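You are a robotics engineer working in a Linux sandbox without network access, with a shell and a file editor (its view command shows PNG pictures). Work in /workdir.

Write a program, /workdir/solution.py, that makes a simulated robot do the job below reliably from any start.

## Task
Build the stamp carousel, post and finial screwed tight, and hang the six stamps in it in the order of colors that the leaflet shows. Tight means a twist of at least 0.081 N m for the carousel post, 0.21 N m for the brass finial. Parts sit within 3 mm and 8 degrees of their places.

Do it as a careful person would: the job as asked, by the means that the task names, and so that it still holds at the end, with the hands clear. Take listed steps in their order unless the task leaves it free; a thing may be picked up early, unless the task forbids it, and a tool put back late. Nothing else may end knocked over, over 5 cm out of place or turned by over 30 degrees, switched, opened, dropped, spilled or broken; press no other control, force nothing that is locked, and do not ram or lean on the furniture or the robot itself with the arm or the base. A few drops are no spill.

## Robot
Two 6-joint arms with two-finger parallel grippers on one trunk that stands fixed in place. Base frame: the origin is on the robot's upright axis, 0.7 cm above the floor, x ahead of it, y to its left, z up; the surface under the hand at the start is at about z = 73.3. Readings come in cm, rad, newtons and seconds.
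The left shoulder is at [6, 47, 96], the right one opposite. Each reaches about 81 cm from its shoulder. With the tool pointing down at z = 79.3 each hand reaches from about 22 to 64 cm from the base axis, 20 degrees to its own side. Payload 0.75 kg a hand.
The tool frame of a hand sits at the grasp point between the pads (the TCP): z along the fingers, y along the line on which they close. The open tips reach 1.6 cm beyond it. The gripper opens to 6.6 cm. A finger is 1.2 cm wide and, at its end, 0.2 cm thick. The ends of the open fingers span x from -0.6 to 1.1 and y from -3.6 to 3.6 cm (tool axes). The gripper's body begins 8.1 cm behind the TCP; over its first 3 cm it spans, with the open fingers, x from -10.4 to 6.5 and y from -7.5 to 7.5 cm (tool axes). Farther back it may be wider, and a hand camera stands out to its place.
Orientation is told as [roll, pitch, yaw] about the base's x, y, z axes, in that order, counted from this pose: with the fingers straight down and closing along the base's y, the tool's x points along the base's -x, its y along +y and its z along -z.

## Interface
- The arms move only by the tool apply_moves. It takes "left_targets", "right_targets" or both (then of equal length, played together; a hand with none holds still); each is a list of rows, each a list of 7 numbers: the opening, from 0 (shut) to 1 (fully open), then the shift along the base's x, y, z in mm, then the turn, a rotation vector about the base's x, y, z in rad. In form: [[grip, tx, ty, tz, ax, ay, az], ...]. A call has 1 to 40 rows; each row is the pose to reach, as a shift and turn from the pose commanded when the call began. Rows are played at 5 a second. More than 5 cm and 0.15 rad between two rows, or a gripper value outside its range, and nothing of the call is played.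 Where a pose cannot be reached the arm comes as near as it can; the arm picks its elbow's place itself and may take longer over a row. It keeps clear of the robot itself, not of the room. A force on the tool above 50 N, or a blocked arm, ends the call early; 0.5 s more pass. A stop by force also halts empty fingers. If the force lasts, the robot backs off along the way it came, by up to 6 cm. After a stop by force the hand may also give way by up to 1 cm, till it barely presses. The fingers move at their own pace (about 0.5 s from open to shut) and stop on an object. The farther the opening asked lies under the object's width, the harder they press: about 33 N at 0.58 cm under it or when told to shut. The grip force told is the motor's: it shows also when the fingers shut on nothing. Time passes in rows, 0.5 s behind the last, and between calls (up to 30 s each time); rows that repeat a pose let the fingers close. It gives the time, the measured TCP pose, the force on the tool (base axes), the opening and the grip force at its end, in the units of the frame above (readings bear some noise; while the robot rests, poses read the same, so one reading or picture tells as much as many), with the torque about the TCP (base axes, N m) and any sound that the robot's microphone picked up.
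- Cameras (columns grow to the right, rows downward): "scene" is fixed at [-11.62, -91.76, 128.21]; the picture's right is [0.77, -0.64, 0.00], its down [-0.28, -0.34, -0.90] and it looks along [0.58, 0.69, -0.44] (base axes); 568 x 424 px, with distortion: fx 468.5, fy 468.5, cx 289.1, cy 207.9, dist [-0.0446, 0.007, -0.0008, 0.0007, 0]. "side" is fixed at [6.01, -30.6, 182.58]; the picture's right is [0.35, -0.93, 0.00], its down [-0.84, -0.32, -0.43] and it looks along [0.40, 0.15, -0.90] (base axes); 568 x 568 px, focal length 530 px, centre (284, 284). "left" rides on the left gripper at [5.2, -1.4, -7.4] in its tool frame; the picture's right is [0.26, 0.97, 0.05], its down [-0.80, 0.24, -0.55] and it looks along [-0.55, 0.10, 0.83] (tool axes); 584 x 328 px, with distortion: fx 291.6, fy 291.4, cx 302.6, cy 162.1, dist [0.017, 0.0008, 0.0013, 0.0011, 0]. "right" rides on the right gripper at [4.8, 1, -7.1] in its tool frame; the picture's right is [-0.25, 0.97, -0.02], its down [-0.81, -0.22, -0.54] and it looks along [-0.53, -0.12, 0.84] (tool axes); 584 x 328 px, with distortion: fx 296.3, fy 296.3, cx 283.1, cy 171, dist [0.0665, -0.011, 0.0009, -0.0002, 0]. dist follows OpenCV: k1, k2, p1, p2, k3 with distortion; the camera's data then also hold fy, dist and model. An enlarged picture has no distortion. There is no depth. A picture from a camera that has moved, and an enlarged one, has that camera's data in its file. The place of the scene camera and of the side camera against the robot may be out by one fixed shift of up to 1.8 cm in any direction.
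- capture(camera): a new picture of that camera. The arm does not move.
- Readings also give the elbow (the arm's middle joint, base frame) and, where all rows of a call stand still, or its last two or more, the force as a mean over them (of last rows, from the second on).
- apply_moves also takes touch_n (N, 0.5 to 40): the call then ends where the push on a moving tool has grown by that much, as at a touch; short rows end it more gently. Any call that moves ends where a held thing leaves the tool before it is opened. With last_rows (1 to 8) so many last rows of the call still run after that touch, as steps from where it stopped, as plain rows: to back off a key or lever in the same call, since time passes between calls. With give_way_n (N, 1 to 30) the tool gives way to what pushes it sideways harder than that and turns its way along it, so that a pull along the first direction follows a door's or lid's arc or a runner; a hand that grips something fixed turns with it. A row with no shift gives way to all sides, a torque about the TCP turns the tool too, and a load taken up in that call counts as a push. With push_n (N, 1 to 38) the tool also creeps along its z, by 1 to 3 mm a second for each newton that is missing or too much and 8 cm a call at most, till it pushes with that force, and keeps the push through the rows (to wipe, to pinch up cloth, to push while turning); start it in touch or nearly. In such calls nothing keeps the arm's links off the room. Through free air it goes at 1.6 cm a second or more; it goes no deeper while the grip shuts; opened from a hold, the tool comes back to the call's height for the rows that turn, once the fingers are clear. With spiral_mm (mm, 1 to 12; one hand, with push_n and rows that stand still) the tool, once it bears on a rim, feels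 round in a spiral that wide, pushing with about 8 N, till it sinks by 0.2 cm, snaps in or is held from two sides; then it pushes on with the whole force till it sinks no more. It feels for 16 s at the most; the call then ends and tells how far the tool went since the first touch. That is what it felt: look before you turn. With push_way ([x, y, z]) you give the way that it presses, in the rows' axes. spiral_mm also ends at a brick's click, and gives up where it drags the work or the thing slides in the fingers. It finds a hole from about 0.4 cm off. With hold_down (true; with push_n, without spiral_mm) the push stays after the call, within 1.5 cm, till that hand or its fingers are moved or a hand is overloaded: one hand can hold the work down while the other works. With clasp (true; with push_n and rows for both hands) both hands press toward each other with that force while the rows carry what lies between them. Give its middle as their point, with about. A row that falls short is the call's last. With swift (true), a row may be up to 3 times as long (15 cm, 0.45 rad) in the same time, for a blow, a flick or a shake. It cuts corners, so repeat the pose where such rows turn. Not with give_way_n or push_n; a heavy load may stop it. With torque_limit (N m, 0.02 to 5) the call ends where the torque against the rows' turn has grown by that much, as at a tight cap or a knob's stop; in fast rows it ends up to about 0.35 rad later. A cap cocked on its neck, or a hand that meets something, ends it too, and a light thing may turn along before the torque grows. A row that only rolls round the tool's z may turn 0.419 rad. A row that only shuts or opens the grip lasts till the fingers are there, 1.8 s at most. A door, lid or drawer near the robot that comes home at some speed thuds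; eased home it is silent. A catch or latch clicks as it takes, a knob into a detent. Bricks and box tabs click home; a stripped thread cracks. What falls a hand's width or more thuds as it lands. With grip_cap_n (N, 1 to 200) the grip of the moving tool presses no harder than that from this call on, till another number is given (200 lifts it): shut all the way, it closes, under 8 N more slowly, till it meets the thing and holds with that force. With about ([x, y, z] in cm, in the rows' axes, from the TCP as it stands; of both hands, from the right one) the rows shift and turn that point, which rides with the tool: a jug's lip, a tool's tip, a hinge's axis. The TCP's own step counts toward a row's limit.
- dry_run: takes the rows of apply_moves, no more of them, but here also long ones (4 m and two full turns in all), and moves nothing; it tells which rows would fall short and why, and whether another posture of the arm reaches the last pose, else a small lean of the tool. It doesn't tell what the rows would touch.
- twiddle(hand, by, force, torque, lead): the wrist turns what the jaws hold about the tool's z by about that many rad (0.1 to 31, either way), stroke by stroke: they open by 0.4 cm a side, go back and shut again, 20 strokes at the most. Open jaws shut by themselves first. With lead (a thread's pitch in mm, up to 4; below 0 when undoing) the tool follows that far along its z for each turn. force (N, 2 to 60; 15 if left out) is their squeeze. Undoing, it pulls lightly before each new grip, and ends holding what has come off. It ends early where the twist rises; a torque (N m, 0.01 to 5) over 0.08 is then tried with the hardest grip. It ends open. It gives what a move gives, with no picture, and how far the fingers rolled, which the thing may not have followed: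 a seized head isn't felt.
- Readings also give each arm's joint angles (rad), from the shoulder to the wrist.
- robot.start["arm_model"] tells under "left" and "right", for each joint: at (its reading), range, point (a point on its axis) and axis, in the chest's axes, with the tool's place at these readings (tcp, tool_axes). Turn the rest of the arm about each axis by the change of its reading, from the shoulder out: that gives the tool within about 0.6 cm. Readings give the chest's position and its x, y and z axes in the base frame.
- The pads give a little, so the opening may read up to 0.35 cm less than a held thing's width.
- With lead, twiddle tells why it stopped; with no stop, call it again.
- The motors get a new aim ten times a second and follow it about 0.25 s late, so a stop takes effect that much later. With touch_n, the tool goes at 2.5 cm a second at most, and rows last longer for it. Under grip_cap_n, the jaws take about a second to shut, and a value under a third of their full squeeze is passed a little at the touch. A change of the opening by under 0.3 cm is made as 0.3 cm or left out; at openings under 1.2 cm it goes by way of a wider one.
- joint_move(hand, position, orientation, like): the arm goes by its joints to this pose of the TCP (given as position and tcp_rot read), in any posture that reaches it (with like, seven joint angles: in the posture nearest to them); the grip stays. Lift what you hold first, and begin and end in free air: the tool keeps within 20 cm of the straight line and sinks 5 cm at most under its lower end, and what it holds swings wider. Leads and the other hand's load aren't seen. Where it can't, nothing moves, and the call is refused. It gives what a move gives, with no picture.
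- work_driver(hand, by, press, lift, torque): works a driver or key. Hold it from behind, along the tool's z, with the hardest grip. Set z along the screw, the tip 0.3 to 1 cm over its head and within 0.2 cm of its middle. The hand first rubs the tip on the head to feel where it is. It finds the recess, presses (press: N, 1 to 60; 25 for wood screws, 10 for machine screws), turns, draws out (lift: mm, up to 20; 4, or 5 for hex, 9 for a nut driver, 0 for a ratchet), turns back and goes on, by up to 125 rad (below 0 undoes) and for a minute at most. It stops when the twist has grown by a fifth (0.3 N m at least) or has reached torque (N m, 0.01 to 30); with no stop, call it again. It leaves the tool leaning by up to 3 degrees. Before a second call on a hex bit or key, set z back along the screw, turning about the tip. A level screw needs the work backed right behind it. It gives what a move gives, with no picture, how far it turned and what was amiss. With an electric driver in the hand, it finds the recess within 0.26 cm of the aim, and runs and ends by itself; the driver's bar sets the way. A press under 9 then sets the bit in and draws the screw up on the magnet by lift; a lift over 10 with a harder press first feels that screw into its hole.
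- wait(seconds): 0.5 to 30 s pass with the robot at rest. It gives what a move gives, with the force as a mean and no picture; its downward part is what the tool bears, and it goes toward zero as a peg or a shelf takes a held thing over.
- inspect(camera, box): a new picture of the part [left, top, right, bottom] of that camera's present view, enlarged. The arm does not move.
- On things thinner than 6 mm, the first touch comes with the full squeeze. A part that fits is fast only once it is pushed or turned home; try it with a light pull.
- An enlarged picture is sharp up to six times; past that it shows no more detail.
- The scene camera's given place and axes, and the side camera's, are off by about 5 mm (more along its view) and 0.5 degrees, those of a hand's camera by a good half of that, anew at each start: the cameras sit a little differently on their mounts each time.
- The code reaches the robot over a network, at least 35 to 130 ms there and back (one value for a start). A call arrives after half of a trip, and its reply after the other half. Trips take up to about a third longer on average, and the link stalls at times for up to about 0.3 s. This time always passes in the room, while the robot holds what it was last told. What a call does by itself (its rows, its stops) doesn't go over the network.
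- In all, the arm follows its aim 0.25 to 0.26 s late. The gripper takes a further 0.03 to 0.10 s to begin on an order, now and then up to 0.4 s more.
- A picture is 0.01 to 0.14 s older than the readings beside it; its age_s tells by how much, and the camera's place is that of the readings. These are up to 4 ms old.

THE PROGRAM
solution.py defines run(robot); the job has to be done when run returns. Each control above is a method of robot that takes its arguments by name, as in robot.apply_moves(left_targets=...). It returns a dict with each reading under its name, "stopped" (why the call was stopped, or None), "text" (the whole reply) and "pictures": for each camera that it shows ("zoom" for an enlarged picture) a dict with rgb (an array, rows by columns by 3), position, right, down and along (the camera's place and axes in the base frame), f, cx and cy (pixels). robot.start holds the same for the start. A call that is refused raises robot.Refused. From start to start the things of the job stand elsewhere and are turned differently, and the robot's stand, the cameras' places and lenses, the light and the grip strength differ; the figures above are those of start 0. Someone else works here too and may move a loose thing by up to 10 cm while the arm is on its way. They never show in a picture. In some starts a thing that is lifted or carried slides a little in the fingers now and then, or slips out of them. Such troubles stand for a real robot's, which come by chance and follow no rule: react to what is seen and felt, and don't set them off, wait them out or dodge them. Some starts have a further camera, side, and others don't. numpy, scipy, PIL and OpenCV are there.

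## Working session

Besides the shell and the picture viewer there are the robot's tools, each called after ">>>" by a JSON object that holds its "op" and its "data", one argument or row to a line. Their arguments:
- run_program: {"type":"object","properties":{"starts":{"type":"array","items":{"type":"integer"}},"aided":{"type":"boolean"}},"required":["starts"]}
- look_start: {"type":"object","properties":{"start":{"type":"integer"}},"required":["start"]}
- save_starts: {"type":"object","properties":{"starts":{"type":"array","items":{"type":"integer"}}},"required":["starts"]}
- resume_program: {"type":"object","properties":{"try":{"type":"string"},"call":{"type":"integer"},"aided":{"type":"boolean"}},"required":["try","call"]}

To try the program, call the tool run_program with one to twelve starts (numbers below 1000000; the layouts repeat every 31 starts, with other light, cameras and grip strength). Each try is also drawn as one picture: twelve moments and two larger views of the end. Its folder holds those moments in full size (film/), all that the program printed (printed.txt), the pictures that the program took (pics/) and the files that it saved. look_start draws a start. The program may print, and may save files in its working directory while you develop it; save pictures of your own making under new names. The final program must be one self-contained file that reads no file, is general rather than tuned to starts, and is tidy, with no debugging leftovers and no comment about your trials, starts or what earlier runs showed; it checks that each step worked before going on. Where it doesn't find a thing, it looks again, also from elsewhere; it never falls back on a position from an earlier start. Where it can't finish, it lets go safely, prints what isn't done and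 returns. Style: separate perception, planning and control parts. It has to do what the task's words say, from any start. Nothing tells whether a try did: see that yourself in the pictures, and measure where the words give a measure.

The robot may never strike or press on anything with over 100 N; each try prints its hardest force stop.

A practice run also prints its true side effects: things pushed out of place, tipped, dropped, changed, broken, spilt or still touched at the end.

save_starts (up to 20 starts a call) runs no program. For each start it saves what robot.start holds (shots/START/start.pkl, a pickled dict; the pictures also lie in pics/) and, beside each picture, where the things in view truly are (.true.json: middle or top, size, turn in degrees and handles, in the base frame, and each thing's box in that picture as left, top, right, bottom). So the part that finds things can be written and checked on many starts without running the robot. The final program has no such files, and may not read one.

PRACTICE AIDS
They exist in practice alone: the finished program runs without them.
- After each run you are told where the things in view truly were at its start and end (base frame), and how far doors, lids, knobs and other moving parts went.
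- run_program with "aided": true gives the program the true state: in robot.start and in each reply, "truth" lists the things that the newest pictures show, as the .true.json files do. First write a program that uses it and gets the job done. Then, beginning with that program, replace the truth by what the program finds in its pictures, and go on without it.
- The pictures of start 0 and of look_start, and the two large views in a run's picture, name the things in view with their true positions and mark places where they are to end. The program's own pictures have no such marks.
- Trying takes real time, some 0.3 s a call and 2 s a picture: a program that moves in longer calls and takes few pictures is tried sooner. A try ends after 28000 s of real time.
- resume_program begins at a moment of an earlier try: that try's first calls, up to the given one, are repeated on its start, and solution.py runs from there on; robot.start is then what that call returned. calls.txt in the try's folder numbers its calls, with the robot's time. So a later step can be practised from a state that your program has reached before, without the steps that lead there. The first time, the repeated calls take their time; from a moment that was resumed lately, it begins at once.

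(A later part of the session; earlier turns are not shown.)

View /workdir/view/s155.png

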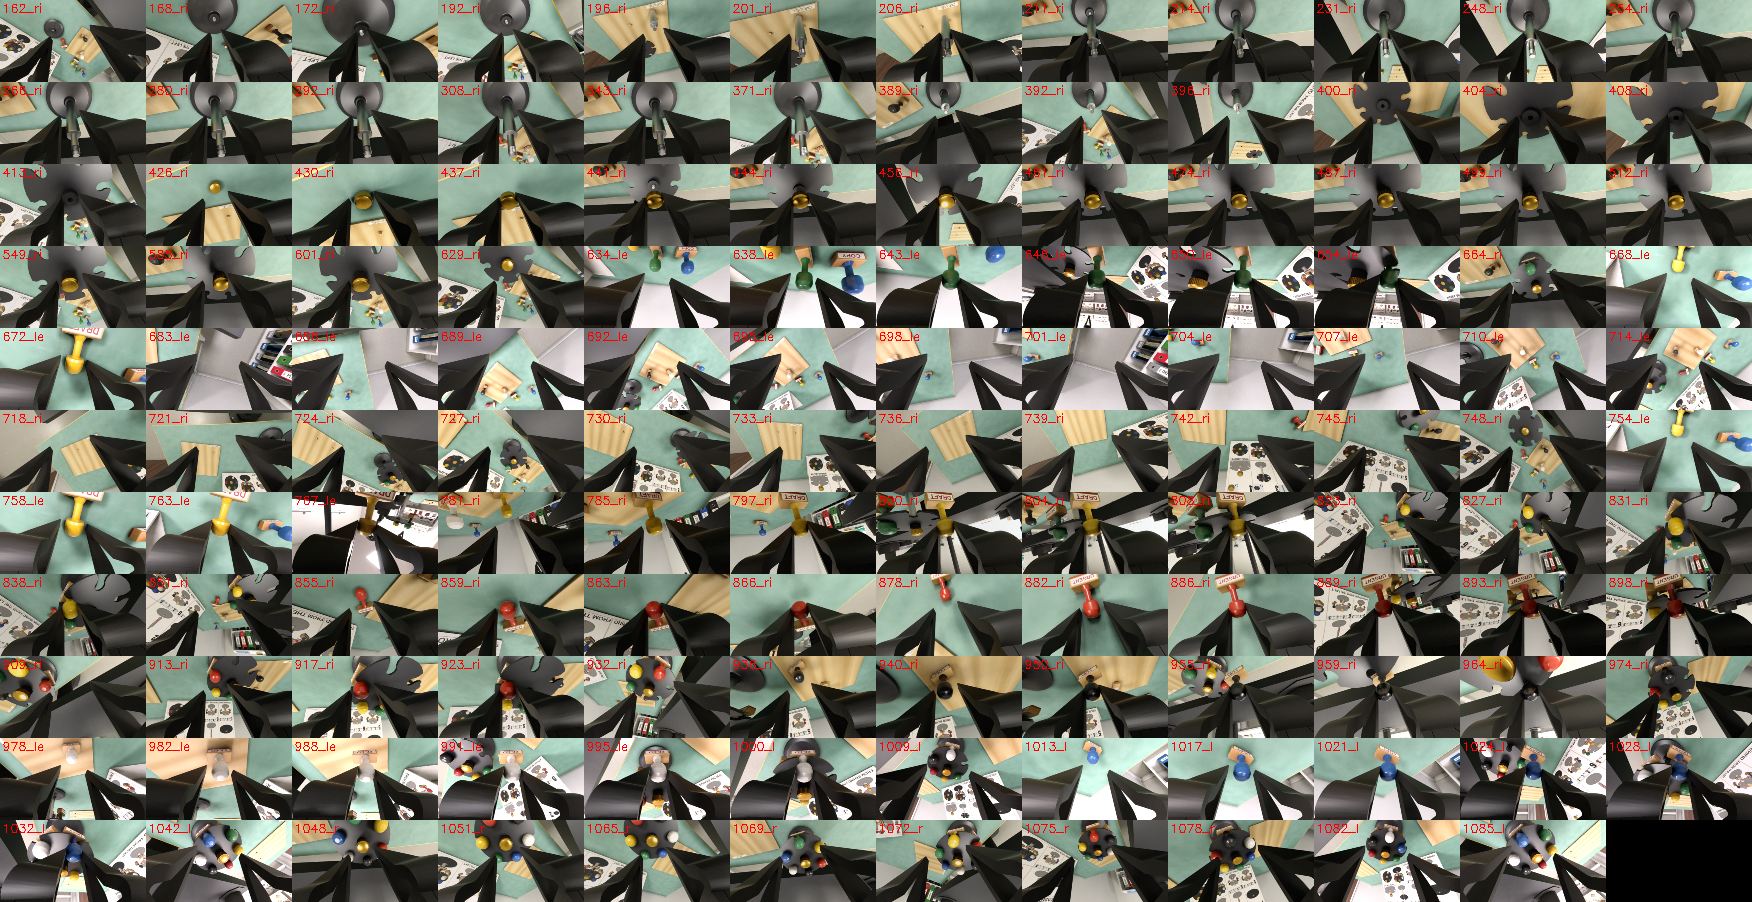

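View /workdir/view/s158.png

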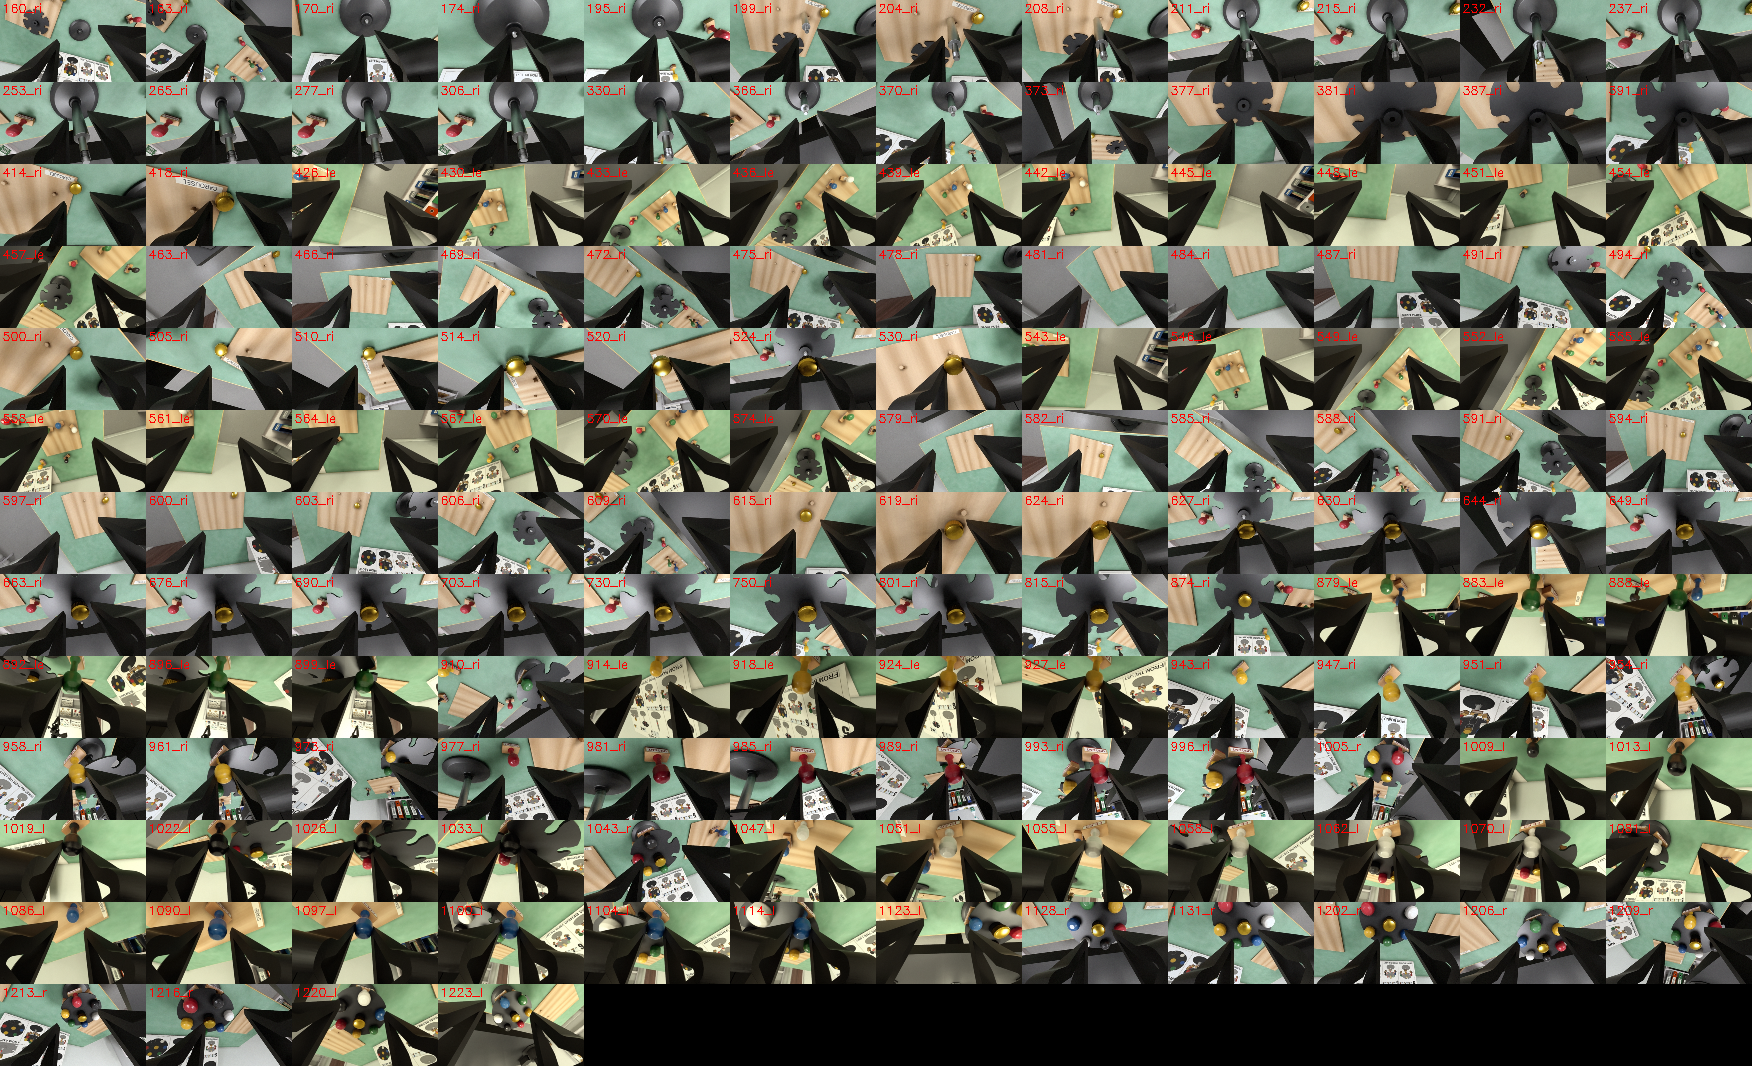

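View /workdir/view/s161.png

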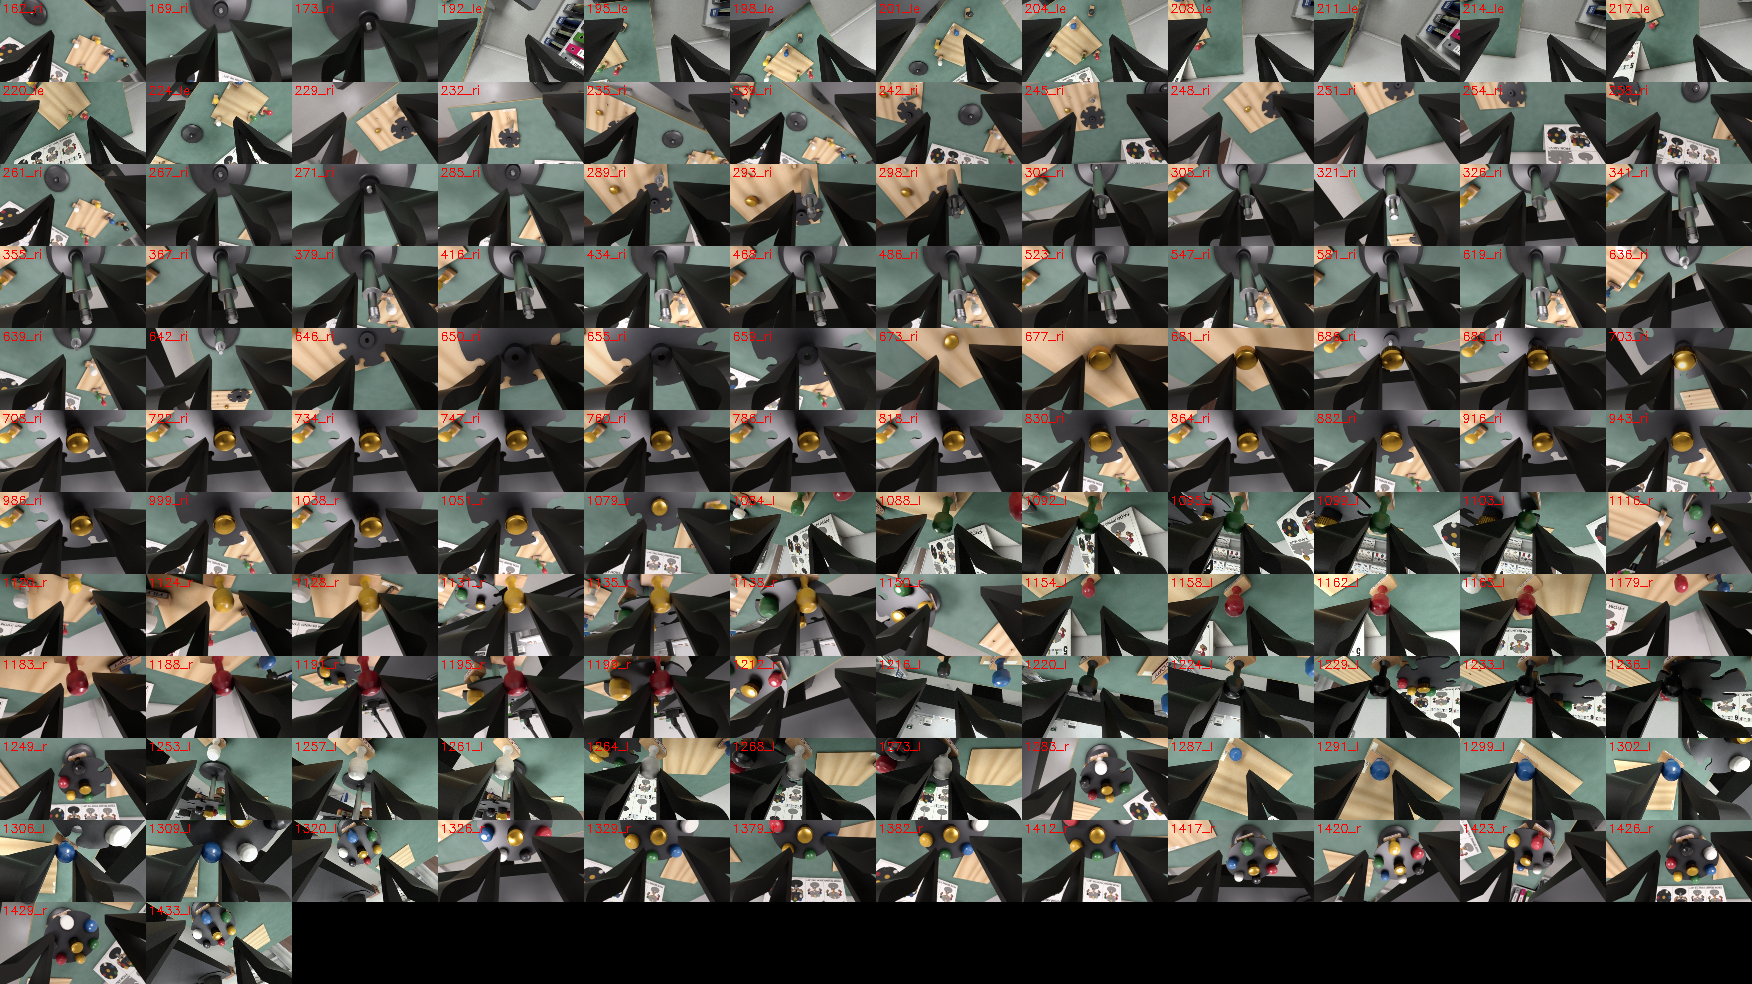

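View /workdir/view/s156_162.png

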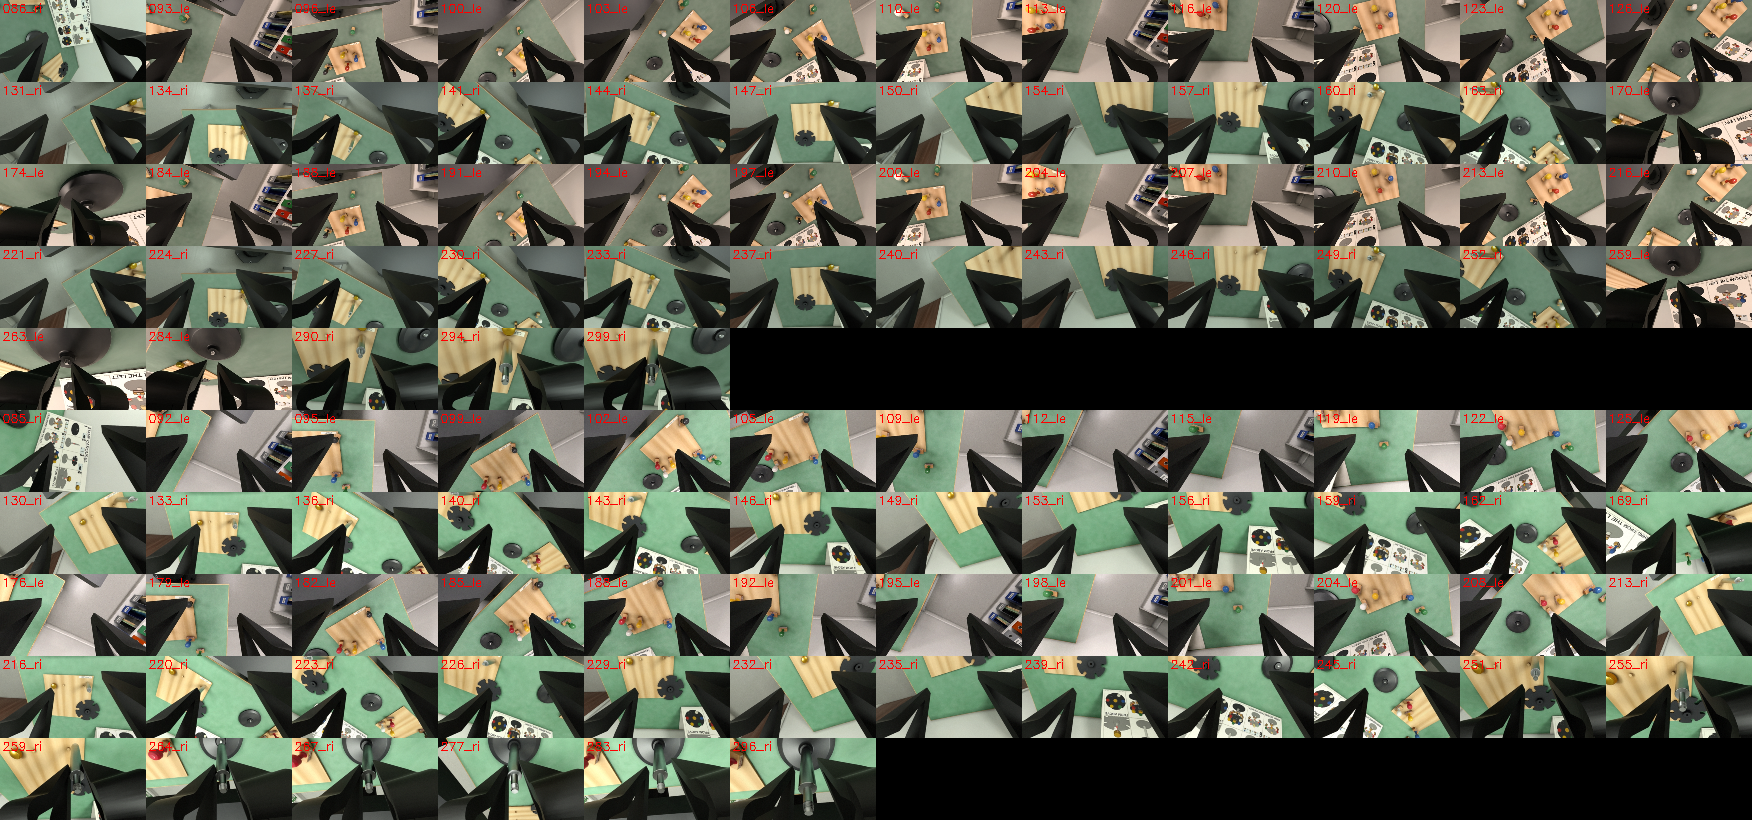

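```bash
cd /workdir && cmp solution.py dev/cand_076.py && echo identical && python3 -m py_compile solution.py && echo compiles && wc -l solution.py && grep -nE "open\(|pickle|np\.load|imread|imwrite|truth|\.json" solution.py; grep -nE "^(import|from) " solution.py; ls -dt */ | head; ls -dt tries/* runs/* 2>/dev/null | head -15
```

```text
identical
compiles
2715 solution.py
381:    """What separates an arm's readings from the truth: the joints' zeros and the camera's seat."""
1993:    def open(self, width):
2071:        self.open(hop.opening)
2109:        self.open(opening_for(thing))
2151:        self.open(hop.opening)
2174:                self.open(self.arm.opening + FINGER_ROOM)
2255:            self._ease_and_open()
2267:        self.hand.open(opening_for(thing))
2290:        self._ease_and_open()
2301:        self._ease_and_open()
2317:    def _ease_and_open(self):
2319:        self.hand.open(opening_for(self.scene.things[self.name]))
2343:        self._ease_and_open()
2411:    hand.open(FULL_OPENING)
2569:                hand.open(FULL_OPENING)
6:import collections
7:import contextlib
8:import copy
9:import functools
10:import itertools
12:import cv2
13:import numpy as np
14:from scipy.ndimage import distance_transform_edt
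15:from scipy.optimize import least_squares, linear_sum_assignment
16:from scipy.spatial import ConvexHull, cKDTree
17:from scipy.spatial.transform import Rotation
__pycache__/
view/
shots/
runs/
dev/
pics/
start0/
runs/076_start158
runs/076_start161
runs/076_start165
runs/076_start155
runs/076_start157
runs/076_start160
runs/076_start156
runs/076_start166
runs/076_start163
runs/076_start162
runs/076_start159
runs/076_start164
runs/075_start142
runs/075_start54
runs/075_start72
```

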